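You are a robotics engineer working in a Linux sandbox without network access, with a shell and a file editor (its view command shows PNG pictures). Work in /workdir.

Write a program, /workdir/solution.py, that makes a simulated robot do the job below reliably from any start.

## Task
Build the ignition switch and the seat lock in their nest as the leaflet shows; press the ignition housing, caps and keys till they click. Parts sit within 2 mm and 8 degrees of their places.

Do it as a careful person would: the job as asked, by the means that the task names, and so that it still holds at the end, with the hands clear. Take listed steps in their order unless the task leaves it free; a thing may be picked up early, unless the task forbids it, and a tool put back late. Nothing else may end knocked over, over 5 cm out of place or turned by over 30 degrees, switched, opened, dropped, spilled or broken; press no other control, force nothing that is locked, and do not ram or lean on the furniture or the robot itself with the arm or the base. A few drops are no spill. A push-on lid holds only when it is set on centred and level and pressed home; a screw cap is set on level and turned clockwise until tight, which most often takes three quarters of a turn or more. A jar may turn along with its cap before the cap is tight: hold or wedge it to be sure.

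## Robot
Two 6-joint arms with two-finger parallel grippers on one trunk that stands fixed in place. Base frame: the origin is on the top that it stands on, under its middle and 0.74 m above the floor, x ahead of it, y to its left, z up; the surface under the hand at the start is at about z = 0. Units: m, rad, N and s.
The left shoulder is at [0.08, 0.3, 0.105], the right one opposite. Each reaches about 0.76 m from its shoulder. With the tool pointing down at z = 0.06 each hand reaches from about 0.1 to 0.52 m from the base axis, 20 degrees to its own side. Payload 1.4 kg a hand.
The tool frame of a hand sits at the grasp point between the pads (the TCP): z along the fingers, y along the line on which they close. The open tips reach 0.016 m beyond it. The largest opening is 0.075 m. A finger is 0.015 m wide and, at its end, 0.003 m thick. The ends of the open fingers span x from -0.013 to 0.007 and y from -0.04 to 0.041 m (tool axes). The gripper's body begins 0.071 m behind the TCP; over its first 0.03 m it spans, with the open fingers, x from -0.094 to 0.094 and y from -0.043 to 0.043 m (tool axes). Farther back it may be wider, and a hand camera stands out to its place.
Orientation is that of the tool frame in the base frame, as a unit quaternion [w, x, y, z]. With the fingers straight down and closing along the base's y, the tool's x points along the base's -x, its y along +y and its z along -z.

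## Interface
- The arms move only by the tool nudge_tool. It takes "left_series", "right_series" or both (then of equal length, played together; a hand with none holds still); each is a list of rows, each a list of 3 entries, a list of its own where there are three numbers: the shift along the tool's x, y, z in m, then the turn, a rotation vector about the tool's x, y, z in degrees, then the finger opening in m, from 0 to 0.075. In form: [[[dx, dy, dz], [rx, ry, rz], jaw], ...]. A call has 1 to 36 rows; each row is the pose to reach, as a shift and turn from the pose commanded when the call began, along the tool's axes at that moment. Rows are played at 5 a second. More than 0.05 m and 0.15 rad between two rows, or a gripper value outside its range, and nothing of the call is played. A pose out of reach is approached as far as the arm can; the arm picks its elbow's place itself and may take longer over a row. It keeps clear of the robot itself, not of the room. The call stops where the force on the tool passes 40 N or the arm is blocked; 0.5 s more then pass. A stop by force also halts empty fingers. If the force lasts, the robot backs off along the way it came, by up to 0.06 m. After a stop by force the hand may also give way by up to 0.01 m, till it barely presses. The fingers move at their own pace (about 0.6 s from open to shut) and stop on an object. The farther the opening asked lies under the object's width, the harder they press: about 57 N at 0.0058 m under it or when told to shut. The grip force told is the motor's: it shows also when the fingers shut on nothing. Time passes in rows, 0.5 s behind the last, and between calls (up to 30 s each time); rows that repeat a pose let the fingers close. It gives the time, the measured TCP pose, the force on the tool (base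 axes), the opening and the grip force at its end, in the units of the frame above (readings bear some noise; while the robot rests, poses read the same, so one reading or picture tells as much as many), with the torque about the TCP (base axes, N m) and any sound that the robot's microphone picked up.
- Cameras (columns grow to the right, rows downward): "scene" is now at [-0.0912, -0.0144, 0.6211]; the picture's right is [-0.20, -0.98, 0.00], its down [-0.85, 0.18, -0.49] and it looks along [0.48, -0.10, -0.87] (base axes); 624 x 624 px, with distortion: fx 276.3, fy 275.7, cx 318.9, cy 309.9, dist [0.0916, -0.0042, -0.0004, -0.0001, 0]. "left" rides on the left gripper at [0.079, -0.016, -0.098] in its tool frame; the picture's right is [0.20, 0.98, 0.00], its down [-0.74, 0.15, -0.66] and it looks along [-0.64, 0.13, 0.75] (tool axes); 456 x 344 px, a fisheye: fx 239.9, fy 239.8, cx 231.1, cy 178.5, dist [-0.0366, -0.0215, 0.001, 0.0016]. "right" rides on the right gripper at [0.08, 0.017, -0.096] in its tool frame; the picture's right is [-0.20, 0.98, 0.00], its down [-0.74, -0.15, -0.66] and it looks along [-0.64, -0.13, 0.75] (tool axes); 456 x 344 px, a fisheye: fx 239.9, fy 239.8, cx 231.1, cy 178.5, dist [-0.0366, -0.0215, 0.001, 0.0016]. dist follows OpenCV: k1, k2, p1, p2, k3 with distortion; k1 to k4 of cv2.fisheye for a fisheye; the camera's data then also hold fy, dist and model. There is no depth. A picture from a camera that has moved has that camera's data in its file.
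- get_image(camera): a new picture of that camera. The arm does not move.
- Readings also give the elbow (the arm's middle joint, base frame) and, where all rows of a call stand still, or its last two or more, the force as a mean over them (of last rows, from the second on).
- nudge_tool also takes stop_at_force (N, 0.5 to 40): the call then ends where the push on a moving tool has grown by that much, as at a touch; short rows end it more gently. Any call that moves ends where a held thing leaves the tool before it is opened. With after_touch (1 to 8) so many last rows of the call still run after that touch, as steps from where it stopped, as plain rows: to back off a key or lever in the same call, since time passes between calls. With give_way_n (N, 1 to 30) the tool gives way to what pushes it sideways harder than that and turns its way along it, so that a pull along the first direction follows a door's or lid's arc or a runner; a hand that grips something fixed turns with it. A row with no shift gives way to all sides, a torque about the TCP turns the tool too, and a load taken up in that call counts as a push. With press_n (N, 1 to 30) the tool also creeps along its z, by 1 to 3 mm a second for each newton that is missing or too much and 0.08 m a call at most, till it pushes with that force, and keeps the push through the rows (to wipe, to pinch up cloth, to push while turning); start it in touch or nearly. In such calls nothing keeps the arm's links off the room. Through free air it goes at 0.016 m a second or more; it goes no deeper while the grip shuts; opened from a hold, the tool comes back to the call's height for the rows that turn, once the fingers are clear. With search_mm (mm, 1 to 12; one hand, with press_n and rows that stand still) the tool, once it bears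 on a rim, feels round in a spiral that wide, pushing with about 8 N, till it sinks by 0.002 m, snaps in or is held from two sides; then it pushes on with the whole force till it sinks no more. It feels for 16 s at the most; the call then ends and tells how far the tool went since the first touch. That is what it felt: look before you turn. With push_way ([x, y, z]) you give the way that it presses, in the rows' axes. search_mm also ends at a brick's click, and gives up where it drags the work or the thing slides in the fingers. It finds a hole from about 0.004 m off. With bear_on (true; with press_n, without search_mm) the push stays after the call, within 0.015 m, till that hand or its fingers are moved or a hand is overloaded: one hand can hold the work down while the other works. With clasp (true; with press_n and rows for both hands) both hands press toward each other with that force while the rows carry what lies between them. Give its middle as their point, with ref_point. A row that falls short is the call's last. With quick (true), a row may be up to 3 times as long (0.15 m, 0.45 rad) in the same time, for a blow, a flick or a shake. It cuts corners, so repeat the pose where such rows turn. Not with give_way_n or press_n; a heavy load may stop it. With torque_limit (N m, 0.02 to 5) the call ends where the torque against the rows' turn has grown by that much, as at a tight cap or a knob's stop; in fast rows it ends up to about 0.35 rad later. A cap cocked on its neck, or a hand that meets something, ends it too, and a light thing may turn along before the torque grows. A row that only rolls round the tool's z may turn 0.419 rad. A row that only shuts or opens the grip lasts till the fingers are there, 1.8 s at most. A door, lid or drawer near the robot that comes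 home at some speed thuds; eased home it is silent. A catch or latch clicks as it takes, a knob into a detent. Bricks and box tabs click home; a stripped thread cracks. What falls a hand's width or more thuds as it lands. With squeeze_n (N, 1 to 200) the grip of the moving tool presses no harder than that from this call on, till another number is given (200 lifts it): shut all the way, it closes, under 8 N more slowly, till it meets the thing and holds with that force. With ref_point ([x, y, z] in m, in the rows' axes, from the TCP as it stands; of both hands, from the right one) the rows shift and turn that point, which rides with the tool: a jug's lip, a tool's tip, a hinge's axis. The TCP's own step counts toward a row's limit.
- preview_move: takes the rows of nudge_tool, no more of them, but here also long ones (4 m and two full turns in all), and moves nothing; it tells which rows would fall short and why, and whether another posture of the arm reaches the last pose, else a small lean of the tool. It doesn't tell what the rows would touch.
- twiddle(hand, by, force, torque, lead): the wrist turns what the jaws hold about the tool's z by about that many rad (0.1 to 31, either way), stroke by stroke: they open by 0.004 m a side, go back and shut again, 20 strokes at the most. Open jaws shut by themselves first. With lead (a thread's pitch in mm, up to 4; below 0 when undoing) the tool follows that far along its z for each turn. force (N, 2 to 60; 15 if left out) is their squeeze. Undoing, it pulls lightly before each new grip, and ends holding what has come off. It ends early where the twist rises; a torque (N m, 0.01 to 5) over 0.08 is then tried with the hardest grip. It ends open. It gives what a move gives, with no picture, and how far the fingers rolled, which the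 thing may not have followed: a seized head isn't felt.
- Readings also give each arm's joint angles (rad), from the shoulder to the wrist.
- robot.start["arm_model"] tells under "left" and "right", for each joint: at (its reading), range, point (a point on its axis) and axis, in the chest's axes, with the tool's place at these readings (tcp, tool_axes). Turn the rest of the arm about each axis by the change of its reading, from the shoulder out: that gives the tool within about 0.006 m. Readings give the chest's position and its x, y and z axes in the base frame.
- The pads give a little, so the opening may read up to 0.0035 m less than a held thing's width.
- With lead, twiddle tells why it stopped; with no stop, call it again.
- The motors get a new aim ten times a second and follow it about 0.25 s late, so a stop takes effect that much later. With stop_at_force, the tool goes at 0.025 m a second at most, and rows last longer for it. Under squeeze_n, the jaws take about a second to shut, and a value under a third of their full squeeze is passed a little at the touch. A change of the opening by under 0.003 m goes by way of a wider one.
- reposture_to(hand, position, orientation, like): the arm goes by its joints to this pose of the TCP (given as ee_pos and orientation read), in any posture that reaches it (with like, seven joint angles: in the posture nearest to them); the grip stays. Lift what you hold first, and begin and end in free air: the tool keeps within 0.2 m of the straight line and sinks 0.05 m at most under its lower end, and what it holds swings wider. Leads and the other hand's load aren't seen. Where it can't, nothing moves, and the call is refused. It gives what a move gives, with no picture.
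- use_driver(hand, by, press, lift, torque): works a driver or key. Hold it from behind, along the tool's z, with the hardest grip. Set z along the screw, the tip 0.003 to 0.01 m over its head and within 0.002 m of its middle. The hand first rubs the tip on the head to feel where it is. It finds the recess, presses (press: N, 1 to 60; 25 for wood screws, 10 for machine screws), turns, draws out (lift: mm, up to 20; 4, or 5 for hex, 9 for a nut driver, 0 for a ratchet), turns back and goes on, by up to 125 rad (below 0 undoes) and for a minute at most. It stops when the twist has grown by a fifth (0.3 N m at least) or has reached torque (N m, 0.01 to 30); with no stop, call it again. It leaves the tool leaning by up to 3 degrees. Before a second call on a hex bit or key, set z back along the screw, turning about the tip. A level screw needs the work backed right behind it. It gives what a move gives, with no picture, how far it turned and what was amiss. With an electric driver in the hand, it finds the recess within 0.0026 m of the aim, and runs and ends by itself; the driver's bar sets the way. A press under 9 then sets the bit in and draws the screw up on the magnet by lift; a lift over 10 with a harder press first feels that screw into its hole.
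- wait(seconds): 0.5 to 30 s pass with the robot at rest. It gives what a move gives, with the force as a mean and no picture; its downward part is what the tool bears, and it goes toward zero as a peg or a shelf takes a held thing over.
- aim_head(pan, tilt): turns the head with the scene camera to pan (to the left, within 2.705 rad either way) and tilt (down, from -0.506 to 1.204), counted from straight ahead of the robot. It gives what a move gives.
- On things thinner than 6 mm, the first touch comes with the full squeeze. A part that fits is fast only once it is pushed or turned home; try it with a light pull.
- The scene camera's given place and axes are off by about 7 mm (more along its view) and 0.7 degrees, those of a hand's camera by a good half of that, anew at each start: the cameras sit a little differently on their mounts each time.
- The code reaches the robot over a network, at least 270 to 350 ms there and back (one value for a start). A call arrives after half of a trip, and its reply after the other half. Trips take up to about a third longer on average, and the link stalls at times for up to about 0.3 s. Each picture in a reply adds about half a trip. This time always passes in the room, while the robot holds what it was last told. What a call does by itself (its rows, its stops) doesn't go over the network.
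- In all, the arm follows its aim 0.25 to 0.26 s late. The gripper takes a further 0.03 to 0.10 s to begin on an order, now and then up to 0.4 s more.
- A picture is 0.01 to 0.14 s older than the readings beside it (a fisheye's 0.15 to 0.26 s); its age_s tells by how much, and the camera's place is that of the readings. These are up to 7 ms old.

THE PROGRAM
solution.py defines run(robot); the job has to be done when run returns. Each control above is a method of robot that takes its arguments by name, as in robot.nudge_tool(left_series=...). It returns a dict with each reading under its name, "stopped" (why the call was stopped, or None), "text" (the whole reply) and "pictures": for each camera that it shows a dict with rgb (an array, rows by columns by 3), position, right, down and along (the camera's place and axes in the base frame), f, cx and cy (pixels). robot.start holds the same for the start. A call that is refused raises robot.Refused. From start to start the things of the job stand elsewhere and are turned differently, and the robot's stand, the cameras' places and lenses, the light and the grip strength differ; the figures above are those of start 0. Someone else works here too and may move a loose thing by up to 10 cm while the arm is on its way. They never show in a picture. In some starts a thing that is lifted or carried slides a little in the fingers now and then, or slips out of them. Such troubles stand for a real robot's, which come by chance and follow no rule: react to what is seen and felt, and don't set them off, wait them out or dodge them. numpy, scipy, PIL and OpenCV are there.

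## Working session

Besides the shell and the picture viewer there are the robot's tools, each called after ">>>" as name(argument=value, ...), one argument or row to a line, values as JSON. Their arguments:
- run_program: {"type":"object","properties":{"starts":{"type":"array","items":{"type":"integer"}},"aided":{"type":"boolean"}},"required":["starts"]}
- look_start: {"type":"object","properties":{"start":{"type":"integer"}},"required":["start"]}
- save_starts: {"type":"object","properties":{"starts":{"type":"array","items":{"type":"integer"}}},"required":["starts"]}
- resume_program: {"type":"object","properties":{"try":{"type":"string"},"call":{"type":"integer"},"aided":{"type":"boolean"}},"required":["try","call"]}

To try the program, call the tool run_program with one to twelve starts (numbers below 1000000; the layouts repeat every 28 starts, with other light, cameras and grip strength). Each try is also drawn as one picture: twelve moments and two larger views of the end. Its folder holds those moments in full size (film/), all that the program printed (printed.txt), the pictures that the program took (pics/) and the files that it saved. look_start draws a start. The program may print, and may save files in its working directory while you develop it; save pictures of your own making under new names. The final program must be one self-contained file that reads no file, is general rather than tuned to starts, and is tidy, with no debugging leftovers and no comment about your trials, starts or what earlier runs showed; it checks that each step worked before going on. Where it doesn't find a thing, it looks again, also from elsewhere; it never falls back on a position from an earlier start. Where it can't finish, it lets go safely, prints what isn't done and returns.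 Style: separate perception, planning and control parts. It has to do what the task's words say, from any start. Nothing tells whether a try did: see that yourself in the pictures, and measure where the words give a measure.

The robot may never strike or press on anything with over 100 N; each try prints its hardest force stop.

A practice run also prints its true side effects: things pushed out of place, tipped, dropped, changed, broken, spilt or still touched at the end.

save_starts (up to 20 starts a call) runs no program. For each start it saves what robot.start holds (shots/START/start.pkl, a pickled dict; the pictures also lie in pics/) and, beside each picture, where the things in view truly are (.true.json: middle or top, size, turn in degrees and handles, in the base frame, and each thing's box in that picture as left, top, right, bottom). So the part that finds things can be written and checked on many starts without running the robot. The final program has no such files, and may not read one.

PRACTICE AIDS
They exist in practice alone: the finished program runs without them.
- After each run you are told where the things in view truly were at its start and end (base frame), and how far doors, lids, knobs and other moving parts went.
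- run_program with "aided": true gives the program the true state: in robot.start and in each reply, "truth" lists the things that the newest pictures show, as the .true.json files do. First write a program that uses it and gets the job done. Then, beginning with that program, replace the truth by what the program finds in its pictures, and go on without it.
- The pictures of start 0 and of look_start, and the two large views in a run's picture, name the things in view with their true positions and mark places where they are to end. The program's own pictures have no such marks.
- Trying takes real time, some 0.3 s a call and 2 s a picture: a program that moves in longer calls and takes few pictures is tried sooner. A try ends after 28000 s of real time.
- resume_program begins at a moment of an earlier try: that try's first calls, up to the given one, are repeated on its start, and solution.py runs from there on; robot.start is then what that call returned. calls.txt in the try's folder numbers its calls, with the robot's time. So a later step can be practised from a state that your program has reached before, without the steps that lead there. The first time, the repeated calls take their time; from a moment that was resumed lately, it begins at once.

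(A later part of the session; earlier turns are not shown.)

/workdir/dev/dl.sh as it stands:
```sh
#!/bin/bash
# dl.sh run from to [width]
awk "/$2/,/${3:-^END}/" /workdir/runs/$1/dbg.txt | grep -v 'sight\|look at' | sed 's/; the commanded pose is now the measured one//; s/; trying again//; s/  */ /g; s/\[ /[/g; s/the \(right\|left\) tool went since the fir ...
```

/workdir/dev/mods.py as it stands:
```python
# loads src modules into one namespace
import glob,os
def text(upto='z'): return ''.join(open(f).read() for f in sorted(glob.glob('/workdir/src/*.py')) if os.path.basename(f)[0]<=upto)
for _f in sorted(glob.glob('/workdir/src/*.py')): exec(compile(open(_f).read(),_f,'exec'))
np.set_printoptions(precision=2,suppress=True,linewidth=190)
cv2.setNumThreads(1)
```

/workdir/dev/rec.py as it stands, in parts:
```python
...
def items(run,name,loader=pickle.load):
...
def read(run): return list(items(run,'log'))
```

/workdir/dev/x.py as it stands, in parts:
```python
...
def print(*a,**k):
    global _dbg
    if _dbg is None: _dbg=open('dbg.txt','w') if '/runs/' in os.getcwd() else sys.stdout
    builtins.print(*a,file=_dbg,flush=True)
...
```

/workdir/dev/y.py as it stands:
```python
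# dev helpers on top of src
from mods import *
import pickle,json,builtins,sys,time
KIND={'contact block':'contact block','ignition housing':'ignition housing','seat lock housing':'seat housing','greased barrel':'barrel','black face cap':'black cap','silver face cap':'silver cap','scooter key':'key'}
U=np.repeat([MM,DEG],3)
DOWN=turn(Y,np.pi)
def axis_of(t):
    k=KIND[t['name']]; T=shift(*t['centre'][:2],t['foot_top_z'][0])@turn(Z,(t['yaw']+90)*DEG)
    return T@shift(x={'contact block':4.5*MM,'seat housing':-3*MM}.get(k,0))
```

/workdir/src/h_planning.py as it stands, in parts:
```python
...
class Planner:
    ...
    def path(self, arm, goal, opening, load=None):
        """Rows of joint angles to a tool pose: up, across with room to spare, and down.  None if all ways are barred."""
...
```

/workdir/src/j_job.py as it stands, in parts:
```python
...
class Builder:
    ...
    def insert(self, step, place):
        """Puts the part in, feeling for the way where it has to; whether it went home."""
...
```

```bash
cd /workdir; cat src/j_job.py
```

```text
# ======================================================================== control: the job

class Lost(Trouble):
    """A part is nowhere to be seen."""


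class Builder:
    """Finds the parts and builds them in, one step after the other."""

    ATTEMPTS = 16
    HEAD_AIMS = [(0, 1.05), (0.4, 1.0), (-0.4, 1.0), (0, 0.8)]

    def __init__(self, robot):
        self.rig = Rig(robot)
        self.bench = None
        self.load = None
        self.tries_left = 0     # how often the load may still be offered to the nest before it is taken anew
        self.misgrips = 0       # how often in a row the fingers have failed to get the part
        self.clicks = 0         # the clicks heard before this step
        self.shunned = []       # tool poses that have been of no use in this step
        self.last_place = np.zeros(2)

    def planner(self, but=None, bold=False):
        return Planner(self.bench, self.rig.arms, self.shunned, but, caution=0.3 if self.load or bold else 1.0)

    # ---- moving about

    def travel(self, arm, pose, opening=None):
        path = self.planner().path(arm, pose, arm.opening if opening is None else opening, self.load)
        self.shunned.append(pose)
        if path is None:
            raise Trouble(f"the {arm.hand} arm has no clear way")
        arm.follow(path, opening)
        self.shunned.pop()

    def move(self, arm, pose, opening=None):
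        """Only one arm is out at a time."""
        for other in self.rig.arms:
            if other is not arm and not other.resting:
                self.park(other)
        self.travel(arm, pose, opening)
        self.last_place = pose[:2, 3]

    def park(self, arm):
        pose = self.planner().rest_pose(arm)
        if pose is None:
            raise Trouble(f"the {arm.hand} arm has no place to rest")
        self.travel(arm, pose)
        arm.rest = arm.stance.joints

    def park_both(self):
        for arm in self.rig.arms:
            if not arm.resting:
                self.park(arm)

    # ---- finding things

    def scene_pictures(self):
        yield self.rig.robot.start["pictures"]["scene"]
        for pan, tilt in self.HEAD_AIMS:
            self.rig.call("aim_head", pan=pan, tilt=tilt)
            yield self.rig.picture("scene")

    def prepare(self):
        """Finds the nest, surveys the bench, and calibrates both arms on the nest."""
        for picture in self.scene_pictures():
            nest = Bench.find_nest(self.rig.scene_view(picture))
            if nest is not None:
                break
        else:
            raise Trouble("the nest is not to be seen")
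        self.rig.calibration.stand = inverse(nest)
        self.bench = Bench(self.rig.calibration)
        self.bench.survey(self.rig.scene_view(picture))
        for arm in self.rig.arms:
            insist(partial(self.park, arm))
        self.bench.survey(self.rig.scene_view(self.rig.picture("scene")))
        for arm in self.rig.arms:
            if not insist(partial(self.calibrate, arm)):
                raise Trouble(f"the {arm.hand} arm could not be calibrated")

    def calibrate(self, arm):
        sightings = 0
        for _ in range(2):
            for pose in self.planner().calibration_poses(arm):
                self.move(arm, pose, WIDE_OPEN)
                view = self.rig.hand_view(arm)
                self.bench.sight_fingers(view)
                sightings += self.bench.sight_fixture(view, "nest")
            if sightings >= 4:
                return
        raise Trouble(f"the {arm.hand} camera does not make out the nest")

    def view_of(self, spot):
        """A hand camera's view of a spot, each time from elsewhere; or None."""
        for _ in range(3):
            arm, pose = self.planner().viewpoint(spot)
            if arm and insist(partial(self.move, arm, pose, WIDE_OPEN), tries=1):
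                self.shunned.append(pose)
                return self.rig.hand_view(arm)
        return None

    def look_at(self, spot):
        view = self.view_of(spot)
        if view is None:
            self.bench.dismiss(spot)
            return
        if any(spot is other for other in self.bench.spots):
            self.bench.examine(view, spot)
        self.bench.look_round(view, spot)

    def look_from_all_sides(self, step, spot):
        """Looks for a part that may lie among other things round a spot."""
        arm, poses = self.planner().poses_round(spot)
        landmark, views = self.bench.landmark_near(spot, 0.1), []
        for pose in poses:
            if insist(partial(self.move, arm, pose, WIDE_OPEN), tries=1):
                views.append(self.rig.hand_view(arm))
                if landmark:
                    self.bench.sight_fixture(views[-1], landmark)
        if len(views) > 1:
            self.bench.locate(views, step.kind, spot, ways_in(step))

    def look_at_suspects(self, step):
        while (spot := self.bench.next_suspect()) is not None:
            self.look_from_all_sides(step, spot)
            yield

    def search(self, step):
        """Looks ever more widely, pausing after each look."""
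        yield
        yield from self.look_at_suspects(step)
        hint = self.bench.last_seen
        self.look_at(hint)
        yield
        for level in (1, 2, 2):
            insist(self.park_both)
            self.bench.start_afresh()
            if level > 1:
                self.bench.dropped.add(step.kind)
            self.bench.survey(self.rig.scene_view(self.rig.picture("scene")))
            yield
            if level > 1:
                self.bench.suspect_everything(hint)
            yield from self.look_at_suspects(step)
            while (spot := self.bench.unswept_spot(hint, level)) is not None:
                self.look_at(spot)
                yield

    def find(self, step):
        """The parts for a step, once all of its kind are known and all odd spots are examined."""
        for _ in self.search(step):
            while (spot := self.bench.next_spot(self.last_place)) is not None:
                self.look_at(spot)
            parts = self.bench.parts_of(step.kind)
            if len(parts) == self.bench.stock[step.kind]:
                return [part for part in parts if part.fixture == "nest"] or parts
        raise Lost(f"a {step.kind} is nowhere to be seen")

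    # ---- handling a part

    def move_for(self, step, part):
        """The best move for a part; with less room to spare if it is hard to get at."""
        move = Route(self.planner(but=part), step).pick(part)
        if move.cost > 4 * Route.REGRIP:
            tight = Route(self.planner(but=part, bold=True), step).pick(part)
            return tight if tight.cost < move.cost - Route.REGRIP else move
        return move

    def shove(self, part):
        """Pushes a part toward the open mat, if there is a way to."""
        arm, start, end = self.planner(but=part, bold=True).shove(part)
        if arm is None:
            self.bench.forget(part)
            return
        self.move(arm, shift(z=HOVER) @ start, 0)
        self.shunned.append(start)
        self.bench.parts.remove(part)
        self.bench.expect(part.kind, part.spot + (end - start)[:2, 3])
        arm.line(start, 8 * MM)
        arm.line(end, 5 * MM)
        arm.rise(HOVER)

    def approach(self, step):
        """Brings a hand over a part that it has just seen there; the part and the move."""
        seen, spots = None, []
        for _ in range(6):
            move, part = min(((self.move_for(step, part), part) for part in self.find(step)), key=lambda pair: pair[0].cost)
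            if move.arm is None or self.misgrips > 2 and part.hemmed:
                self.misgrips = 0
                self.shove(part)
                raise Trouble(f"the {step.kind} could not be gripped where it lay")
            hover = shift(z=HOVER) @ part.pose @ move.grips.reaches[move.index]
            if part is seen and move.arm.miss(hover, np.zeros(3)) < 12 * MM:
                return part, move
            self.move(move.arm, hover, move.grips.width + SLACK + 6 * MM)
            spots.append(part.spot)
            if sum(np.linalg.norm(spot - part.spot) < 5 * MM for spot in spots) > 2:
                return part, move
            seen = self.bench.review(self.rig.hand_view(move.arm), part)
        raise Trouble(f"the {step.kind} keeps changing its place")

    def pick(self, step):
        part, (_, arm, grips, index, _) = self.approach(step)
        grip, tips = grips.reaches[index], np.array([0, 0, 16 * MM])
        self.shunned.append(part.pose @ grip)
        arm.set_jaw(grips.width + SLACK)
        top = apply(part.pose, part.body.shape.corners)[:, 2].max()
        above = shift(z=max(top - apply(part.pose @ grip, tips)[2], 0) + 7 * MM)
        for _ in range(3):
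            arm.settle(above @ part.pose @ grip, tips, 1.2 * MM, 2)
            if not self.bench.pinpoint(self.rig.hand_view(arm), part):
                raise Trouble(f"the {step.kind} is no longer as it was seen")
            if arm.miss(above @ part.pose @ grip, tips) < 2.5 * MM:
                break
        aim = part.pose @ grip
        self.misgrips += 1
        arm.line(aim, 8 * MM)
        if not -2 * MM < arm.pose[2, 3] - aim[2, 3] < 3 * MM:
            arm.settle(aim, tips, 1.2 * MM, 2)
        if arm.pose[2, 3] > aim[2, 3] + 4 * MM:
            raise Trouble(f"the fingers met something on their way to the {step.kind}")
        astray = apply(inverse(arm.pose) @ aim, tips) - tips
        held = shift(*astray * (1, 0, 1)) @ inverse(grips.poses[index])
        arm.set_jaw(0)
        if not -4.2 * MM < arm.opening - grips.width < 0.9 * MM:
            self.bench.forget(part)
            arm.set_jaw(max(arm.opening, grips.width) + SLACK)
            raise Trouble(f"the grip on the {step.kind} has the wrong width")
        self.shunned.pop()
        self.bench.parts.remove(part)
        self.load = self.bench.as_taken(self.rig.hand_view(arm), Load(arm, step.kind, grips.width, arm.opening, held, held))
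        self.tries_left, self.misgrips = 2, 0
        arm.rise(HOVER - 5 * MM)
        if abs(cant := untwist(inverse(grips.poses[index]) @ grip)[3]) > DEG:
            self.load = self.bench.as_taken(self.rig.hand_view(arm), self.load, cant)
        if arm.opening < self.load.opening - MM:
            self.watch_load()

    def has_load(self):
        """Whether the part is still in the hand; if it has fallen, that is noted."""
        if self.load and self.load.arm.opening < 2.5 * MM:
            self.bench.expect(self.load.kind, self.load.arm.pose[:2, 3])
            self.load = None
        return self.load is not None

    def watch_load(self, over_nest=False):
        """Sees how the part sits in the hand."""
        if not self.has_load():
            raise Trouble("the part has slipped out")
        view = self.rig.hand_view(self.load.arm)
        if over_nest:
            self.bench.sight_fixture(view, "nest", [Body(SHAPES[self.load.kind], view.tool @ self.load.held)])
        self.load = self.bench.in_hand(view, self.load)

    def tool_at(self, place, height):
        """The tool's pose that has the part at this height over a place."""
        return shift(z=height) @ place.pose @ inverse(self.load.held)

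    def gap(self, place):
        return (self.load.arm.pose @ self.load.held)[2, 3] - place.pose[2, 3]

    def align(self, step):
        """Brings the part to just above a place, until a look shows that it is there."""
        arm, place = self.load.arm, None
        for looks in range(6):
            if place is None or arm.miss(self.tool_at(place, place.depth + 8 * MM), self.load.held[:3, 3]) > 6 * MM:
                place = Route(self.planner(), step).put(self.load, self.tries_left > 0)
                if place is None:
                    raise Trouble(f"the {step.kind} cannot be put down as it is held")
                self.move(arm, self.tool_at(place, place.depth + 14 * MM))
            else:
                arm.settle(self.tool_at(place, place.depth + 2.5 * MM), self.load.held[:3, 3], 0.6 * MM, 3)
            self.watch_load(place.in_nest)
            tolerance = (1 + 0.25 * looks) * MM * (1 if place.in_nest else 3)
            if arm.miss(self.tool_at(place, place.depth + 2.5 * MM), self.load.held[:3, 3]) < tolerance:
                break
        return place

    def lower(self, place):
        """Lowers the part as far as it goes freely; whether it got there."""
        for height in sorted({max(place.depth - 7.5 * MM, -MM), -MM}, reverse=True):
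            self.load.arm.line(self.tool_at(place, height), 5 * MM)
            if self.gap(place) > height + 3.5 * MM:
                return False
        return True

    def learn_by_touch(self, place):
        """A part that rests on the nest's top shows how far from the camera it is held."""
        arm, held = self.load.arm, self.load.held
        ray = apply(held, SHAPES[self.load.kind].middle) - arm.calibration.mount(arm.hand)[:3, 3]
        lack = np.clip(place.depth - self.gap(place), -3 * MM, 3 * MM)
        amend = frame(origin=0.8 * ray * lack / min(arm.pose[2, :3] @ ray, -0.08))
        self.load = self.load._replace(taken=amend @ self.load.taken, held=amend @ held)

    def has_clicked(self, step):
        return step.clicks and self.rig.clicks > self.clicks

    def insert(self, step, place):
        """Puts the part in, feeling for the way where it has to; whether it went home."""
        arm = self.load.arm
        if self.has_clicked(step) or not step.clicks and self.lower(place):
            return True
        if not step.clicks and step.kind != "barrel":
            self.learn_by_touch(place)
        arm.press(12, 2, search_mm=4)
        if step.clicks and not self.has_clicked(step) and self.has_load() and self.gap(place) < place.depth - 2.5 * MM:
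            arm.press(18, 8)
        arm.relax()
        if step.clicks:
            return self.has_clicked(step)
        return self.has_load() and self.gap(place) < 3 * MM

    def release(self):
        """Lets the part go and leaves it; where it was let go."""
        load, arm, self.load = self.load, self.load.arm, None
        pose = arm.pose @ load.held
        arm.set_jaw(load.width + SLACK)
        arm.rise(HOVER)
        return pose

    def put(self, step):
        """Takes the part home, or to a stopover; whether it is home."""
        arm, place = self.load.arm, self.align(step)
        if not place.in_nest:
            self.lower(place)
            self.bench.expect(step.kind, apply(self.release(), SHAPES[step.kind].middle)[:2])
            return False
        if not self.insert(step, place):
            self.tries_left -= 1
            raise Trouble(f"the {step.name} does not go home")
        self.release()
        return step.clicks or self.inspect(step, self.rig.hand_view(arm), frame(place.pose[:3, :3], step.home[:3, 3]))

    def inspect(self, step, view, pose):
        """Looks how a part sits that was let go in the nest, from elsewhere if need be; whether it is home."""
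        fit, plain = self.bench.in_nest(view, step.kind, pose)
        for _ in range(3):
            if not plain and (view := self.view_of(pose[:2, 3])):
                fit, plain = self.bench.in_nest(view, step.kind, pose)
        if fit.likeness < 0.35:
            self.bench.expect(step.kind, pose[:2, 3])
            return False
        self.bench.add_part(step.kind, fit.pose, "nest")
        return self.take_stock(step)

    def take_stock(self, step):
        """Whether a part is seen to sit in its home; it is then no longer loose."""
        for part in self.bench.parts:
            if part.fixture == "nest" and is_home(step, part.pose):
                self.bench.parts.remove(part)
                return True
        return False

    # ---- the steps

    def attempt(self, step):
        """Takes the part one stage further; whether it is home."""
        if self.has_clicked(step):      # it may click in by its own fall
            if self.has_load():
                self.release()
            return True
        if not self.has_load():
            self.find(step)
            if self.take_stock(step):
                return True
            self.pick(step)
        if self.put(step):
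            return True
        if self.tries_left <= 0 and step.name in BEDS:
            self.restore(BEDS[step.name])
        return False

    def restore(self, step):
        """Builds a part in anew if it has been pushed from its home."""
        if view := self.view_of(step.home[:2, 3]):
            self.bench.remove_built(step.kind)
            if self.inspect(step, view, step.home):
                self.bench.add_built(step.kind, step.home)
            else:
                self.build(step)

    def back_off(self):
        self.has_load()
        for arm in self.rig.arms:
            if arm.pose[2, 3] < 0.1:
                insist(partial(arm.rise, HOVER))

    def build(self, step):
        self.shunned.clear()
        self.clicks = self.rig.clicks
        for _ in range(self.ATTEMPTS):
            try:
                if self.attempt(step):
                    self.bench.add_built(step.kind, step.home)
                    return
            except Lost:
                raise
            except Trouble as trouble:
                print(f"{step.name}: {trouble}; trying again")
                self.back_off()
        raise Trouble(f"the {step.name} could not be built in")

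    def withdraw(self, step):
        """Sets down what is still held, and takes the hands clear."""
        self.tries_left = 0
        insist(lambda: self.has_load() and self.put(step))
        if self.bench:
            insist(self.park_both)


def insist(action, tries=3):
    """Tries an action a few times; whether it went through."""
    for _ in range(tries):
        try:
            action()
            return True
        except Trouble as trouble:
            print(f"{trouble}; trying again")
    return False


def run(robot):
    builder, done = Builder(robot), 0
    try:
        builder.prepare()
        for done, step in enumerate(STEPS):
            builder.build(step)
    except Trouble as trouble:
        print(f"Stopped: {trouble}.  Not done: {', '.join(step.name for step in STEPS[done:])}.")
    builder.withdraw(STEPS[done])
```

```bash
cd /workdir; dev/dl.sh 043_start1080 '== seat lock key' '^END' 190; dev/dl.sh 043_start1085 '== contact block' '== ignition housing' 190
```

```text
== seat lock key call 234 445s
 pinpoint #236 True 0.84 {err [-0.3 -1.4 -0.1] yaw 0 tilt 0/0}
 grip right cost 0.3 lean 0 > 0 449s
 pinpoint #240 True 0.81 {err [-0.2 -1.5 -0.1] yaw 0 tilt 0/0}
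 taken #243 open 5.5 0.91 [0.1 -0.1 -0.1 0.1 -0.2 0.2] {err [0.1 -2.1 -0.1] yaw -0 tilt 0/0}
 in hand #246 0.7 [-0.3 0.1 0.4 0. -0.2 0.1] {err [0.9 0.3 0.1] yaw -0 tilt 0/1} T [1.4 -0.3 27.7]
 in hand #250 0.77 [0.2 -0.2 -0.1 -0. -0.2 -0.1] {err [1.2 0.1 -0.8] yaw 0 tilt 0/1} T [1.9 -0.3 26.7]
 in hand #254 0.71 [-0.1 -0.1 -0.2 0. 0.1 0. ] {err [0.2 -0.4 -0.6] yaw 0 tilt 0/1} T [0.8 0. 26.8]
 aligned [1.1 0.6 30.1 -0.1 0.3 0. ] 477s
 [255 495s] {'went': [0.0, 0.0, -0.0002]}
 inserted False [0.2 4.1 25.8 2.9 0.4 -0.2] 498s
!! seat lock key: the seat lock key does not go home [257 498s]
 in hand #260 0.89 [-0.1 0.4 0.4 -0.1 0.2 0.1] {err [1.2 0.2 -0.2] yaw -0 tilt 0/1} T [1.8 -0.1 27.6]
 in hand #264 0.88 [-0.4 -0.3 -0.4 0.1 0.3 -0.3] {err [1.4 -0. -0.2] yaw 0 tilt 0/1} T [1.7 -0.2 27.2]
 in hand #268 0.61 [0.4 -0.1 0.2 0.1 -0.4 0. ] {err [1.1 -0.1 -0.1] yaw 1 tilt 1/0} T [1.7 -0.3 27.4]
 aligned [-0.7 0.8 29.6 -0.2 -0.5 -0.4] 514s
 [269 532s] {'went': [0.0002, 0.0001, -0.0001]}
 inserted False [-1.4 3.5 25.7 2.2 -0.8 -0.4] 536s
!! seat lock key: the seat lock key does not go home [271 536s]
 in hand #274 0.85 [0.2 0.5 -0.4 -0.1 0. 0. ] {err [0.7 -0.6 0. ] yaw 1 tilt 48/48} T [0.4 0.8 27.6]
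 in hand #277 0.87 [0.1 -0. 0. 0. 0. 0.1] {err [-0.3 0.2 0.1] yaw 0 tilt 49/48} T [1. -0.2 27.1]
 aligned [1.5 0.3 1. 0. -0.3 -0.1] 547s
 lowered True [0.1 -0.1 -0.4 -0.1 -0.3 -0. ]
 examine #284 [-50. 350.] d 113 key 0.75 {err [1.2 2.6 -1.1] yaw 4 tilt 92/94}
 pinpoint #288 True 0.75 {err [-1. 1. -0.7] yaw 10 tilt 92/94}
 grip right cost 6.0 lean 42 > -50 581s
 pinpoint #292 True 0.59 {err [-1.4 1.3 -0.3] yaw 16 tilt 93/94}
 taken #295 open 5.3 0.93 [0.6 -0.1 -0.3 0.3 -0.1 -0.2] {err [-0.5 1.2 -0.1] yaw 25 tilt 92/94}
 in hand #298 0.98 [0.2 -0.1 0. -0.2 -0. -0. ] {err [1.3 0. -2.2] yaw -1 tilt 0/1} T [-11.6 -0.3 21.3]
 in hand #302 0.98 [-0.2 0.2 0.1 0.2 0.2 0.1] {err [0.7 -0.2 -1.7] yaw -0 tilt 0/1} T [-11.8 -0.4 22.2]
 aligned [0.2 -0.8 31. -0.1 0.3 -0. ] 605s
 [303 611s] stopped in row 2 (right hand): it sank and bears again, or is held from two sides {'went': [-0.0014, 0.0001, -0.0089], 'heard': 'snap'}
 inserted True [-4.6 0.3 -1.7 -0.1 3.7 -1.2] 612s
END 624s
== contact block call 24 57s
 examine #27 [-20. 137.] d 104 silver 0.76 igniti 0.59 contac 0.59 {err [0.4 0.1 0.9] yaw 4 tilt 0/0}
 examine #29 [-60. 268.] d 108 barrel 1.09 contac 0.51 silver 0.24 {err [1.1 -1.6 0.1] yaw -1 tilt 0/0}
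 examine #31 [-185. 175.] d 108 igniti 0.81 seat h 0.64 silver 0.57 {err [0.7 -1.9 -0.6] yaw -2 tilt 0/0}
 examine #33 [-248. 107.] d 133 contac 0.15 black 0.14 barrel 0.04 BLANK
 examine #36 [-60. -133.] d 111 seat h 0.68 igniti 0.49 silver 0.44 {err [-0.7 -1.9 0.2] yaw 1 tilt 0/0}
 examine #39 [130. 100.] d 106 black 0.77 igniti 0.47 seat h 0.41 {err [2.2 0.6 0.2] yaw -3 tilt 0/0}
 examine #41 [155. 352.] d 105 contac 0.92 silver 0.74 barrel 0.38 {err [2.6 -0.1 -0. ] yaw -0 tilt 0/0}
 examine #43 [238. 200.] d 35 barrel 0.86 contac 0.49 igniti 0.47 {err [0.5 -0.9 0.3] yaw -0 tilt 0/0}
 examine #45 [164. 350.] d 76 contac 0.92 silver 0.62 barrel 0.42 {err [0.7 -0.6 -0.1] yaw 0 tilt 0/0}
 grip left cost 0.7 lean -0 > 0 122s
 pinpoint #49 True 0.89 {err [0.8 -0. 0.4] yaw -1 tilt 0/0}
 taken #52 open 37.6 0.83 [0.5 0.2 0.5 0.6 0.2 -0.3] {err [2. 0.1 0.4] yaw -1 tilt 1/0}
 in hand #55 0.94 [-0.1 0. 0. 0. -0. 0. ] {err [0.9 -1.5 -1.9] yaw -1 tilt 1/0} T [2.5 -0.5 11.2]
 in hand #59 0.89 [-0.1 -0. 0.1 0. -0. -0. ] {err [0.7 -1.8 -1.7] yaw -1 tilt 0/0} T [2.7 -0.3 11.5]
 aligned [-0.7 0.2 7.7 0. 0.2 -0.2] 146s
 lowered False [-0.5 0.9 3.7 0.2 0. 0.3]
 [61 165s] {'went': [0.0003, 0.0004, 0.0001]}
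 inserted False [-0.5 1.8 6.5 -0.2 -1. 0.5] 166s
!! contact block: the contact block does not go home [62 166s]
 in hand #65 0.96 [0.2 0. 0.2 0. 0. -0.3] {err [0.9 0.8 -0.3] yaw -1 tilt 0/0} T [1.6 -0.8 11.3]
 in hand #69 0.88 [-0.1 0. -0.1 -0. 0.1 -0.1] {err [-0.3 0.2 -0.2] yaw -1 tilt 0/0} T [2.1 0.4 11.3]
 aligned [0.4 0.2 5.3 0.2 -0.1 0. ] 175s
 lowered True [0.2 0.6 -0.4 -0. 0.1 0. ]
 inserted True [0.2 0.6 -0.4 -0. 0.1 0. ] 177s
 in nest #73 0.93 True [0.2 -0. 0.2 0.1 0.2 0.5] {err [-0.5 -0.1 -0.3] yaw -0 tilt 0/0}
== ignition housing call 73 181s
```

```bash
cd /workdir; cat dev/j7.py; export OMP_NUM_THREADS=1; ls runs/043_start1080; sed -n '250,272p' runs/043_start1080/calls.txt | cut -c1-220
```

```text
from y import *
import rec
L=rec.read(sys.argv[1]); last=None
for n,(name,kw,r) in enumerate(L):
    for t in r.get('truth') or []:
        if t['name']==sys.argv[2] and n>=int(sys.argv[3]):
            s=(t['centre'],t['yaw'],t['tilt'])
            if last is None or np.abs(np.array(s[0])-last[0]).max()>.0015 or abs(s[1]-last[1])>3: print(n,s); last=s
c105.pkl
c125.pkl
c150.pkl
c170.pkl
c190.pkl
c215.pkl
c234.pkl
c24.pkl
c82.pkl
calls.txt
dbg.txt
film
film.png
log.pk
log1.pk
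pics
printed.txt
snap.pk
snap1.pk
solution.py
250 470.8 s get_image
251 473.0 s nudge_tool
252 474.9 s nudge_tool
253 476.7 s nudge_tool
254 477.0 s get_image
255 495.0 s nudge_tool
256 497.5 s nudge_tool
257 498.5 s reposture_to
258 500.4 s nudge_tool
259 501.7 s nudge_tool
260 502.0 s get_image
261 504.2 s nudge_tool
262 506.0 s nudge_tool
263 507.8 s nudge_tool
264 508.2 s get_image
265 510.4 s nudge_tool
266 512.2 s nudge_tool
267 514.0 s nudge_tool
268 514.3 s get_image
269 532.3 s nudge_tool
270 534.7 s nudge_tool
271 535.8 s reposture_to
272 537.7 s nudge_tool
```

```bash
cd /workdir; cat src/i_control.py; cat dev/w.py
```

```text
# ======================================================================== control: the robot

class Trouble(Exception):
    """A step did not go as it should."""


class Arm:
    """Moves one tool to poses in the world, making up for the friction in its joints."""

    BAND = np.array([4.5, 11, 11, 8, 7, 7.5]) * 1e-3    # how far a joint trails its aim
    PLAY = 0.003                                        # the turn that takes up a joint's play
    ROW = np.array([35 * MM, 0.12])                     # the longest step between two rows

    def __init__(self, rig, chain):
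        self.rig, self.calibration, self.chain, self.hand = rig, rig.calibration, chain, chain.hand
        self.stance = Stance(self.hand, chain.read(rig.reply), np.zeros(6))
        self.rest = self.stance.joints
        self.commanded = read_pose(rig.reply, self.hand)
        self.trim = np.zeros(6)
        self.jaw = min(self.opening, WIDE_OPEN)
        self.trail, self.stops = [], []     # joint angles that it has gone through, and at which it was stopped

    @property
    def pose(self):
        return self.calibration.tool(self.stance)

    @property
    def foot(self):
        return apply(self.calibration.footing(self.hand), self.chain.points[0]) * (1, 1, 0)

    @property
    def opening(self):
        return max(0.0, self.rig.reply[f"{self.hand}_opening"])

    @property
    def resting(self):
        return np.abs(self.stance.joints - self.rest).max() < 0.05

    def poses_at(self, rows):
        return self.calibration.footing(self.hand) @ self.chain.pose(rows + self.calibration.joint_errors(self.stance))

    def hulls(self, joints, margin=0):
        return [apply(self.calibration.stand, hull) for hull in self.chain.hulls(joints, margin)]

    def joints_for(self, pose):
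        joints = self.calibration.joints_for(pose, self.stance)
        if not np.isfinite(joints).all():
            raise Trouble(f"the {self.hand} arm cannot reach its aim")
        return joints

    def rows(self, waypoints, pace=1.0):
        """Joint angles that lead straight from each waypoint to the next, and linger there."""
        rows = []
        for start, goal in zip(waypoints, waypoints[1:]):
            poses = self.chain.pose(np.linspace(start, goal, 7))
            steps = np.array([untwist(inverse(a) @ b) for a, b in zip(poses, poses[1:])])
            length = (6 * np.linalg.norm(steps.reshape(-1, 2, 3), axis=2) / self.ROW).max() / pace
            if length > 0.01:
                rows += list(np.linspace(start, goal, int(length) + 2)[1:]) + [goal]
        return rows or waypoints[-1:]

    def note(self, reply):
        joints = self.chain.read(reply)
        sides = np.clip(self.stance.sides + (joints - self.stance.joints) / self.PLAY, -1, 1)
        self.stance = Stance(self.hand, joints, sides)

    def play(self, aims, jaw=None, **options):
        """Sends the tool through poses of the base frame.  Only a call that presses may be stopped."""
        self.jaw = self.jaw if jaw is None else min(jaw, WIDE_OPEN)
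        aims = [pose for a, b in zip([self.commanded] + aims, aims) for pose in between(a, b, 45 * MM, 0.14)]
        for first in range(0, len(aims), 36):
            batch = aims[first:first + 36]
            steps = [untwist(inverse(self.commanded) @ aim) for aim in batch]
            rows = [[list(step[:3]), list(step[3:] / DEG), self.jaw] for step in steps]
            reply = self.rig.call("nudge_tool", **{f"{self.hand}_series": rows}, **options)
            self.commanded = batch[-1]
            short = any("out of reach" in name for name in reply)
            if reply["stopped"] or short:
                self.commanded, self.trim = read_pose(reply, self.hand), np.zeros(6)
                if "press_n" not in options:
                    raise Trouble(reply["stopped"] or f"the {self.hand} arm fell short")
        return reply

    def drive(self, path, jaw=None):
        """Goes through rows of joint angles, each joint's aim running ahead by its friction."""
        aim = self.chain.solve(self.commanded)
        aim = np.where(np.isfinite(aim), aim, self.stance.joints) - self.trim
        last, sides, aims = self.stance.joints.copy(), self.stance.sides.copy(), []
        for joints in path:
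            moving = np.abs(joints - last) > 0.0015
            aim = np.where(moving, joints + np.sign(joints - last) * self.BAND, aim)
            sides = np.where(moving, np.clip(sides + (joints - last) / self.PLAY, -1, 1), sides)
            last = np.where(moving, joints, last)
            aims.append(self.chain.pose(np.clip(aim + self.trim, self.chain.low, self.chain.high)))
        self.play(aims, jaw)
        self.stance = self.stance._replace(sides=sides)

    def follow(self, path, jaw=None):
        """Goes through rows of joint angles; where it is stopped, it goes a little way back as it came."""
        self.trail.append(self.stance.joints)
        try:
            self.drive(path, jaw)
            self.trail += path
        except Trouble:
            self.stops.append(self.stance.joints)
            self.trail += path[:np.linalg.norm(np.array(path) - self.stance.joints, axis=1).argmin()]
            self.retrace()
            raise

    def retrace(self):
        back, here = [], self.stance.joints
        while self.trail and all(np.abs(joints - here).max() < 0.15 for joints in back):
            joints = self.trail.pop()
            if self.chain.pose(joints)[2, 3] > min(self.chain.pose(here)[2, 3], 0.08) - 3 * MM:
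                back.append(joints)
        if back and np.abs(back[-1] - here).max() < 0.6:
            self.drive(back)

    def line(self, pose, step):
        """Goes straight to a pose, by this much a row."""
        path = [self.joints_for(stop) for stop in between(self.pose, pose, step, self.ROW[1])]
        self.follow(path + path[-1:])

    def rise(self, height):
        """Goes straight up by the height, or as far as the arm reaches."""
        for share in (1, 0.8, 0.6, 0.4, 0.2):
            goal = shift(z=height * share) @ self.pose
            joints = self.calibration.joints_for(goal, self.stance)
            if ((joints > self.chain.low) & (joints < self.chain.high)).all() and joints[2] > 0.3:
                return self.line(goal, 12 * MM)

    def miss(self, pose, point):
        """How far the tool is from a pose, judged at one of its points; height and turn count less."""
        offset = apply(self.pose, point) - apply(pose, point)
        askew = np.linalg.norm(rotvec(self.pose[:3, :3].T @ pose[:3, :3]))
        return max(np.linalg.norm(offset * (1, 1, 0.5)), askew / 25)

    def settle(self, pose, point, tolerance, tries):
        """Comes down to a pose from just above it, until it misses by less than the tolerance."""
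        for _ in range(tries):
            goal = self.joints_for(pose)
            back = self.joints_for(shift(z=8 * MM) @ pose) - goal
            back[[0, 4, 5]] = 0
            back = np.where(back < 0, -1, 1) * np.maximum(np.abs(back), 0.008)
            self.follow(self.rows([self.stance.joints, goal + back]) + [goal + back / 2, goal, goal])
            self.trim += 0.5 * np.clip(goal - self.stance.joints, -0.02, 0.02)
            if self.miss(pose, point) < tolerance:
                break

    def press(self, force, rows, **options):
        """Presses straight down."""
        down = self.commanded[:3, :3].T @ self.calibration.footing(self.hand)[:3, :3].T @ -Z
        self.play([self.commanded] * rows, press_n=force, push_way=list(down), **options)

    def relax(self):
        """Takes the aim back to where the tool is, so that it no longer presses."""
        reply = self.rig.reply
        self.rig.call("reposture_to", hand=self.hand, position=list(reply[f"{self.hand}_ee_pos"]),
                      orientation=list(reply[f"{self.hand}_orientation"]), like=list(reply[f"{self.hand}_joint angles"]))
        self.commanded, self.trim = read_pose(reply, self.hand), np.zeros(6)

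    def set_jaw(self, opening):
        self.play([self.commanded] * 2, opening)


class Rig:
    """The robot: its latest readings, its arms and its cameras."""

    def __init__(self, robot):
        self.robot, self.reply = robot, robot.start
        chains = {hand: Chain(robot.start, hand) for hand in HANDS}
        mounts = {hand: inverse(read_pose(robot.start, hand)) @ View(robot.start["pictures"][hand]).pose for hand in HANDS}
        self.calibration = Calibration(chains, mounts, np.eye(4))
        self.arms = [Arm(self, chains[hand]) for hand in HANDS]
        self.clicks = 0     # how many parts were heard to click in, less those that came out again

    def call(self, name, **arguments):
        try:
            self.reply = getattr(self.robot, name)(**arguments)
        except self.robot.Refused as refusal:
            raise Trouble(f"{name} was refused: {refusal}") from refusal
        heard = self.reply.get("heard") or ""
        self.clicks += ("snap" in heard) - ("pop" in heard)
        for arm in self.arms:
            arm.note(self.reply)
        return self.reply

    def picture(self, camera):
        return self.robot.get_image(camera=camera)["pictures"][camera]

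    def hulls(self, but=None):
        """What of the robot may show in a picture."""
        arms = [hull for arm in self.arms if arm is not but for hull in arm.hulls(arm.stance.joints, 15)]
        return mounting(self.calibration, 12) + arms

    def scene_view(self, picture):
        view = View(picture)
        view.pose, view.robot = self.calibration.stand @ view.pose, self.hulls()
        return view

    def hand_view(self, arm):
        view = View(self.picture(arm.hand))
        view.stance, view.opening = arm.stance, arm.opening
        self.calibration.place(view)
        view.robot = self.hulls(but=arm) + hulls_of(view.fingers)
        return view
# dev wrapper: logs, perception snapshots and checkpoints round the real program
from y import *
import mods,rec,traceback,os,copy as _copy
from rec import Rec
_dbg=None
def log(*a):
    global _dbg
    if _dbg is None: _dbg=open('dbg.txt','w') if '/runs/' in os.getcwd() else sys.stdout
    builtins.print(*a,file=_dbg,flush=True)
rec.print=log
class Abort(BaseException): pass
def both(*a):
    log('!!',*a,'[%d %.0fs]'%(G.robot.n,clock())); G.troubles+=1
    if G.troubles>=G.most or clock()>G.limit: check(G.B,'abort'); raise Abort()
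mods.print=both
G=type('G',(),dict(robot=None,nest=None,B=None,snap=None,troubles=0,most=9,limit=500,allow=520))
def clock(): return G.B.rig.reply.get('clock',0)
def vs(kind,pose,anykind=False):
    "estimate against the truth: middle xyz mm, yaw, true tilt"
    T=[t for t in (G.robot.truth or []) if t['name'] in KIND and (anykind or KIND[t['name']]==kind)]
    if not T or G.nest is None: return ''
    c=apply(pose,SHAPES[kind].middle); t=min(T,key=lambda t:np.linalg.norm(apply(G.nest,np.array(t['centre']))-c)); e=(c-apply(G.nest,np.array(t['centre'])))/MM
    y=wrap(heading(pose[:,0])/DEG-t['yaw']-90,360/SYMMETRY[kind])
    return '{%serr %s yaw %.0f tilt %.0f/%s}'%('' if KIND[t['name']]==kind else 'IS '+KIND[t['name']]+' ',e.round(1),y,tilt_of(pose)/DEG,t['tilt'])
def meta(v): return dict(n=v.n,off=getattr(G,'off',0),stance=v.stance,opening=v.opening,robot=v.robot)
def slim(b): b=_copy.copy(b); b.before=None; return b
def snap(name,bench,view,args):
    args=[a._replace(arm=None,view=None) if isinstance(a,Load) else a for a in args]
    if G.snap: G.snap.write(pickle.dumps((name,slim(bench),meta(view),args,G.robot.truth,G.nest))); G.snap.flush()
def wrapm(cls,name,after=None,before=None):
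    f=getattr(cls,name)
    def g(s,*a,**k):
        try: before and before(s,*a,**k)
        except Exception as e: log('HOOK',name,repr(e))
        r=f(s,*a,**k)
        try: after and after(r,s,*a,**k)
        except Exception as e: log('HOOK',name,repr(e))
        return r
    setattr(cls,name,g)
def _n(r,s,*a): r.n=G.robot.n
wrapm(Rig,'hand_view',_n)
for nm in ('examine','pinpoint','in_hand','in_nest','look_round','as_taken'): wrapm(Bench,nm,before=lambda s,v,*a,nm=nm:snap(nm,s,v,a))
_fp=mods.fit_pose
def fp(*a,**k): G.fit=_fp(*a,**k); G.likes=(getattr(G,'likes',[])+[round(float(G.fit.likeness),2)])[-6:]; return G.fit
mods.fit_pose=fp
_cl=mods.classify
def cl(*a): G.m=_cl(*a); return G.m
mods.classify=cl
top=lambda m:' '.join('%s %.2f'%(k[:6],v.score) for k,v in sorted(m.items(),key=lambda kv:-kv[1].score)[:3])
wrapm(Bench,'examine',lambda r,s,v,sp:log('  examine #%d'%v.n,(sp/MM).round(),'d %.0f'%(np.linalg.norm(v.eye[:2]-sp)/MM),top(G.m),vs(r.kind,r.pose,True) if r else 'BLANK'))
wrapm(Bench,'pinpoint',lambda r,s,v,p:log('  pinpoint #%d'%v.n,r,G.likes[-1],vs(p.kind,p.pose)))
def true_held(k,v,pose):
    T=[t for t in (G.robot.truth or []) if t['name'] in KIND and KIND[t['name']]==k]
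    if not T or G.nest is None: return ''
    c=min((apply(G.nest,np.array(t['centre'])) for t in T),key=lambda c:np.linalg.norm(c-pose[:3,3])); return (apply(inverse(v.tool),c)/MM).round(1)
def _ih(r,s,v,l):
    h,k=l.held,l.kind; z=shift(z=HOLDS[k][0].zs[0]*MM)
    log('  in hand #%d'%v.n,G.likes[-1],'SLID open %.1f'%(r.opening/MM) if r.taken is not l.taken else '',(adjoint(frame(h[:3,:3]))@untwist(inverse(h@z)@r.held@z)/U).round(1),vs(k,v.tool@r.held),'T',true_held(k,v,v.tool@r.held))
wrapm(Bench,'in_hand',_ih)
wrapm(Bench,'in_nest',lambda r,s,v,k,p:log('  in nest #%d'%v.n,'%.2f'%r[0].likeness,r[1],(untwist(inverse(G.step.home)@r[0].pose)/U).round(1),vs(k,r[0].pose)))
wrapm(Bench,'sight_fixture',lambda r,s,v,n,*a:log('  sight',n,r,G.likes[-1],(untwist(inverse(s.fixtures[n].pose)@G.fit.pose)/U).round(1)))
wrapm(Bench,'survey',lambda r,s,v:log('survey',list(s.fixtures),len(s.cartons),(np.array(s.spots)/MM).round().astype(int).tolist()))
def _la(s,sp):
    log(' look at',(sp/MM).round(),'%.0fs'%clock())
    if clock()>G.limit: check(s,'abort'); raise Abort()
wrapm(Builder,'look_at',before=_la)
wrapm(Builder,'approach',lambda r,s,st:log(' grip',r[1].arm.hand,'cost %.1f lean %.0f'%(r[1].cost,lean_of(r[0].pose@r[1].grips.poses[r[1].index])/DEG),'> %.0f'%(lean_of(r[1].place.pose@r[1].grips.poses[r[1].index])/DEG),'' if r[1].place.in_nest else 'STOPOVER','%.0fs'%clock()))
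def where(s,p): return (untwist(inverse(p.pose)@s.load.arm.pose@s.load.held)/U).round(1) if s.load else None
wrapm(Builder,'align',lambda r,s,st:log(' aligned',where(s,r),'%.0fs'%clock()))
_rs=mods.refine_starts
def rs(views,kind,starts,bodies):
    t0=time.process_time(); r=_rs(views,kind,starts,bodies); log('   candidate %.1f like %.2f room %.1f'%(r[0].score,r[1],room_for(SHAPES[kind],r[0].pose,bodies)),(apply(r[0].pose,SHAPES[kind].middle)/MM).round(),vs(kind,r[0].pose),'%.0fs'%(time.process_time()-t0)); return r
mods.refine_starts=rs
def _loc(s,views,*a):
    log('  locate',(a[1]/MM).round(),[v.n for v in views])
    if G.snap: G.snap.write(pickle.dumps(('locate',slim(s),meta(views[0]),[[meta(v) for v in views],*a],G.robot.truth,G.nest))); G.snap.flush()
wrapm(Bench,'locate',before=_loc)
wrapm(Bench,"as_taken",lambda r,s,v,l,*a:log('  taken #%d open %.1f'%(v.n,l.opening/MM),G.likes[-1],(untwist(inverse(l.held)@r.held)/U).round(1),vs(l.kind,v.tool@r.held)))
wrapm(Builder,'lower',lambda r,s,p:log('  lowered',r,where(s,p)))
wrapm(Builder,'insert',lambda r,s,st,p:log(' inserted',r,where(s,p),'%.0fs'%clock()))
def check(s,tag):
    r=s.rig.robot; s.rig.robot=None; reply=s.rig.reply; s.rig.reply={k:v for k,v in reply.items() if k!='pictures'}
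    pickle.dump((s,G.nest,r.n),open('c%d.pkl'%r.n,'wb')); s.rig.robot=r; s.rig.reply=reply; log('==',tag,'call',r.n,'%.0fs'%clock())
def _b(s,st): G.step=st; check(s,st.name); G.troubles=0; G.limit=clock()+G.allow
wrapm(Builder,'build',before=_b)
def _init(r,s,robot): G.B=s
wrapm(Builder,'__init__',_init)
def begin(robot):
    G.robot=Rec(robot); G.snap=rec.Chunks('snap'); return G.robot
def run(robot):
    robot=begin(robot); T=robot.truth
    if T:
        key=max([t['centre'] for t in T if t['name']=='scooter key'],key=lambda c:c[1]); G.nest=inverse(shift(key[0]-.035,key[1]+.229,0))
    try: mods.run(robot)
    except Abort: builtins.print('ABORTED')
    except Exception as e: log(traceback.format_exc()); builtins.print('CRASH',repr(e)[:100])
    log('END %.0fs'%clock())
def restore(robot,f):
    B,G.nest,n=pickle.load(open(f,'rb')); robot=begin(robot); B.rig.robot=robot; robot.n=G.off=n; G.B=B; b=B.bench; b.built=[Body(SHAPES[st.kind],x.pose) for st,x in zip(STEPS,b.built)]; b.fixtures={k:Body(SHAPES[k],p) for k,(s,p) in b.fixtures.items()}; return B

# ---- drop experiments: the jaws are opened by the test rig at some moment of a carry, to try the recovery
G.decay=.3; G.chance=0; G.fuse=None; G.rng=np.random.default_rng(0); G.drops={}; G.only=None; G.span=(2,50)
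def _fuse(r,s,v,l,*a):
    G.fuse=None
    if G.rng.uniform()<G.chance*G.decay**G.drops.get(G.step.name,0) and (not G.only or G.step.kind in G.only): G.fuse=int(G.rng.integers(*G.span))
wrapm(Bench,'as_taken',_fuse)
_call=Rig.call
def call(s,name,**k):
    L=G.B.load if G.B else None
    if name!='nudge_tool' or not L or G.fuse is None or 'press_n' in k: return _call(s,name,**k)
    key=L.arm.hand+'_series'; rows=k[key]
    if G.fuse>=len(rows): G.fuse-=len(rows); return _call(s,name,**k)
    rows=[[a,b,j if i<G.fuse else L.width+.005] for i,(a,b,j) in enumerate((rows+rows[-1:]*3)[:min(G.fuse+3,36)])]; G.fuse=None
    _call(s,name,**{key:rows}); L.arm.relax(); L.arm.rise(.02); L.arm.set_jaw(0); G.drops[G.step.name]=G.drops.get(G.step.name,0)+1
    s.picture('scene') if G.nest is not None else 0
    log('DROP',L.kind,(L.arm.pose[:3,3]/MM).round(),'lies',[((apply(G.nest,np.array(t['centre']))/MM).round().tolist(),t['tilt']) for t in G.robot.truth or [] if KIND.get(t['name'])==L.kind])
    raise Trouble('dropped on purpose')
Rig.call=call
# deceit: a lying cap's end is misjudged until it has been set down once
G.deceive=False; G.fooled=set()
_ee=mods.end_evidence
def ee(v,body,h):
    e=_ee(v,body,h); lying_=abs(body.pose[2,2])<.5; log('   end %.1f facing %.1f'%(e,unit(v.eye-body.pose[:3,3])@body.pose[:3,2]))
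    if G.deceive and G.step.kind in CAPS and body.shape is SHAPES[G.step.kind]:
        if lying_ and (G.step.kind,1) not in G.fooled: G.fooled.add((G.step.kind,0)); return -2*e
        if (G.step.kind,0) in G.fooled and not lying_: G.fooled.add((G.step.kind,1))
    return e
mods.end_evidence=ee
# tumble: the part is let fall over the open mat from a leaning hand
G.tumble=()
_put=Builder.put
def put(s,st):
    if st.kind in G.tumble and not G.drops.get(st.name):
        G.drops[st.name]=1; L=s.load; P=s.planner(); sp=P.free_spots(); sp=sp[(np.linalg.norm(sp,axis=1)<.2)&(sp[:,0]>-.11)]
        pose=P.first_possible(L.arm,[downward((*sp[G.rng.integers(len(sp))],G.rng.uniform(.06,.12)),G.rng.uniform(0,6.3),G.rng.choice([-1,1])*G.rng.uniform(.8,1.2))@turn(Z,G.rng.choice([0,0,1.2])) for _ in range(600)])
        if pose is not None:
            s.move(L.arm,pose); L.arm.set_jaw(L.width+.012); L.arm.set_jaw(0); s.rig.picture('scene')
            log('DROP',L.kind,(L.arm.pose[:3,3]/MM).round(),'lies',[((apply(G.nest,np.array(t['centre']))/MM).round().tolist(),t['tilt']) for t in G.robot.truth or [] if KIND.get(t['name'])==L.kind])
            raise Trouble('dropped on purpose')
    return _put(s,st)
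Builder.put=put
```

```bash
cd /workdir/dev; export OMP_NUM_THREADS=1; cat > /tmp/q.py <<'E'
import sys; sys.path.insert(0,'/workdir/dev')
from y import *
import rec
L=rec.read(sys.argv[1])
T=L[0][2].get('truth') if L else None
seen={}
for n,(name,kw,r) in enumerate(L):
    for t in r.get('truth') or []:
        seen.setdefault(t['name'],[]).append((n,t['centre'],t['yaw'],t['tilt']))
print(list(seen))
keys=[c for n,c,_,_ in seen['scooter key'] if n<20]
key=max(keys,key=lambda c:c[1]); nest=np.array([key[0]-.035,key[1]+.229,0])
a,b=int(sys.argv[2]),int(sys.argv[3])
for k,v in seen.items():
    if k in KIND:
        last=set()
        for n,c,y,t in v:
            p=(np.array(c)-nest)*1000
            s=(tuple(p.round()),y,t)
            if a<=n<=b and np.hypot(*p[:2])<80 and s not in last: print(k,n,p.round(1),y,t); last.add(s)
E
python /tmp/q.py 043_start1080 160 310; cat i1.py
```

```text
['contact block', 'seat lock housing', 'greased barrel', 'ignition housing', 'black face cap', 'silver face cap', 'scooter key', 'stock carton', 'leaflet']
contact block 160 [-5. 32. 16.] -89.0 0
contact block 187 [-5. 32. 16.] -89.0 2
seat lock housing 160 [  3. -42.  21.] -90.0 0
seat lock housing 166 [  3. -43.  21.] -90.0 3
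seat lock housing 303 [  3. -42.  21.] -89.0 0
greased barrel 160 [-0. 32. 40.] 94.0 0
greased barrel 161 [ -2. -43.  67.] -89.0 0
greased barrel 163 [ -1. -42.  55.] -89.0 1
greased barrel 164 [ -0. -42.  55.] -88.0 0
greased barrel 166 [ -0. -44.  44.] -89.0 1
greased barrel 167 [ -0. -42.  28.] -89.0 0
greased barrel 168 [ -0. -43.  26.] -90.0 0
greased barrel 187 [-0. 33. 40.] 94.0 2
greased barrel 231 [-1. 32. 40.] 94.0 2
greased barrel 255 [ -0. -42.  26.] -90.0 2
greased barrel 258 [ -0. -42.  26.] -90.0 0
greased barrel 269 [ -0. -41.  26.] -89.0 2
greased barrel 272 [ -0. -42.  26.] -89.0 0
greased barrel 303 [  1. -42.  26.] -88.0 0
greased barrel 304 [  1. -42.  26.] -89.0 0
ignition housing 160 [-0. 32. 35.] -90.0 0
ignition housing 187 [-0. 33. 35.] -90.0 2
black face cap 181 [ 2. 34. 77.] -85.0 2
black face cap 182 [ 2. 34. 76.] -85.0 1
black face cap 183 [-0. 30. 68.] -85.0 1
black face cap 184 [ 2. 32. 67.] -85.0 1
black face cap 185 [-1. 32. 67.] -85.0 1
black face cap 187 [-0. 33. 51.] -84.0 2
black face cap 189 [-0. 32. 51.] -84.0 0
silver face cap 202 [ -1. -46.  62.] 136.0 0
silver face cap 204 [ -3. -42.  51.] 137.0 0
silver face cap 205 [ -0. -42.  51.] 137.0 0
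silver face cap 206 [ -0. -40.  52.] 137.0 0
silver face cap 208 [ -0. -43.  48.] 137.0 0
silver face cap 209 [ -0. -41.  52.] 137.0 0
silver face cap 211 [ -0. -42.  50.] 137.0 0
silver face cap 212 [ -0. -43.  37.] 137.0 0
silver face cap 214 [ -0. -42.  37.] 137.0 0
silver face cap 270 [ -0. -41.  37.] 137.0 0
scooter key 226 [-2. 32. 95.] -90.0 1
scooter key 228 [-2. 33. 83.] -90.0 1
scooter key 229 [-1. 32. 86.] -90.0 1
scooter key 231 [-2. 31. 55.] -90.0 2
scooter key 232 [-2. 32. 55.] -90.0 2
scooter key 233 [-1. 32. 56.] -90.0 1
scooter key 245 [ -3. -42.  82.] -90.0 1
scooter key 247 [ -2. -41.  72.] -90.0 1
scooter key 248 [ -0. -41.  72.] -90.0 1
scooter key 249 [ -2. -41.  71.] -90.0 1
scooter key 251 [ -1. -41.  73.] -91.0 1
scooter key 252 [ -0. -43.  74.] -90.0 1
scooter key 253 [  1. -41.  72.] -90.0 1
scooter key 255 [ -0. -40.  68.] -91.0 3
scooter key 256 [ -0. -39.  67.] -91.0 3
scooter key 257 [ -0. -39.  68.] -91.0 3
scooter key 258 [ -0. -40. 111.] -91.0 3
scooter key 259 [ -0. -44.  80.] -90.0 1
scooter key 261 [ -2. -42.  69.] -90.0 1
scooter key 262 [ -1. -42.  73.] -90.0 1
scooter key 263 [ -1. -43.  74.] -90.0 1
scooter key 265 [  1. -40.  74.] -90.0 1
scooter key 266 [ -0. -42.  72.] -90.0 0
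scooter key 267 [ -2. -41.  71.] -91.0 0
scooter key 269 [ -2. -39.  68.] -91.0 2
scooter key 270 [ -2. -39.  67.] -91.0 2
scooter key 271 [ -2. -40.  68.] -91.0 2
scooter key 272 [ -3. -41. 110.] -91.0 2
scooter key 297 [ -1. -43.  84.] 91.0 1
scooter key 299 [ -2. -42.  71.] 91.0 1
scooter key 300 [  1. -42.  73.] 90.0 1
scooter key 301 [ -1. -41.  74.] 90.0 1
scooter key 303 [  2. -42.  42.] 89.0 3
scooter key 304 [  2. -42.  42.] 89.0 2
scooter key 305 [  1. -42.  42.] 90.0 2
# crops of examine/pinpoint views round the black cap
from snaps import *
def crop(v,c,r=40,g=.5):
    p=v.pixels(c).astype(int); im=cv2.copyMakeBorder(v.rgb,r,r,r,r,0)[p[1]:p[1]+2*r,p[0]:p[0]+2*r]
    return cv2.resize(np.uint8(255*(im/255.)**g),(200,200),interpolation=cv2.INTER_CUBIC)
def sheet(ims,n=6):
    while len(ims)%n: ims.append(ims[0]*0)
    cv2.imwrite('/tmp/a.png',np.vstack([np.hstack(ims[i:i+n]) for i in range(0,len(ims),n)])[...,::-1])
```

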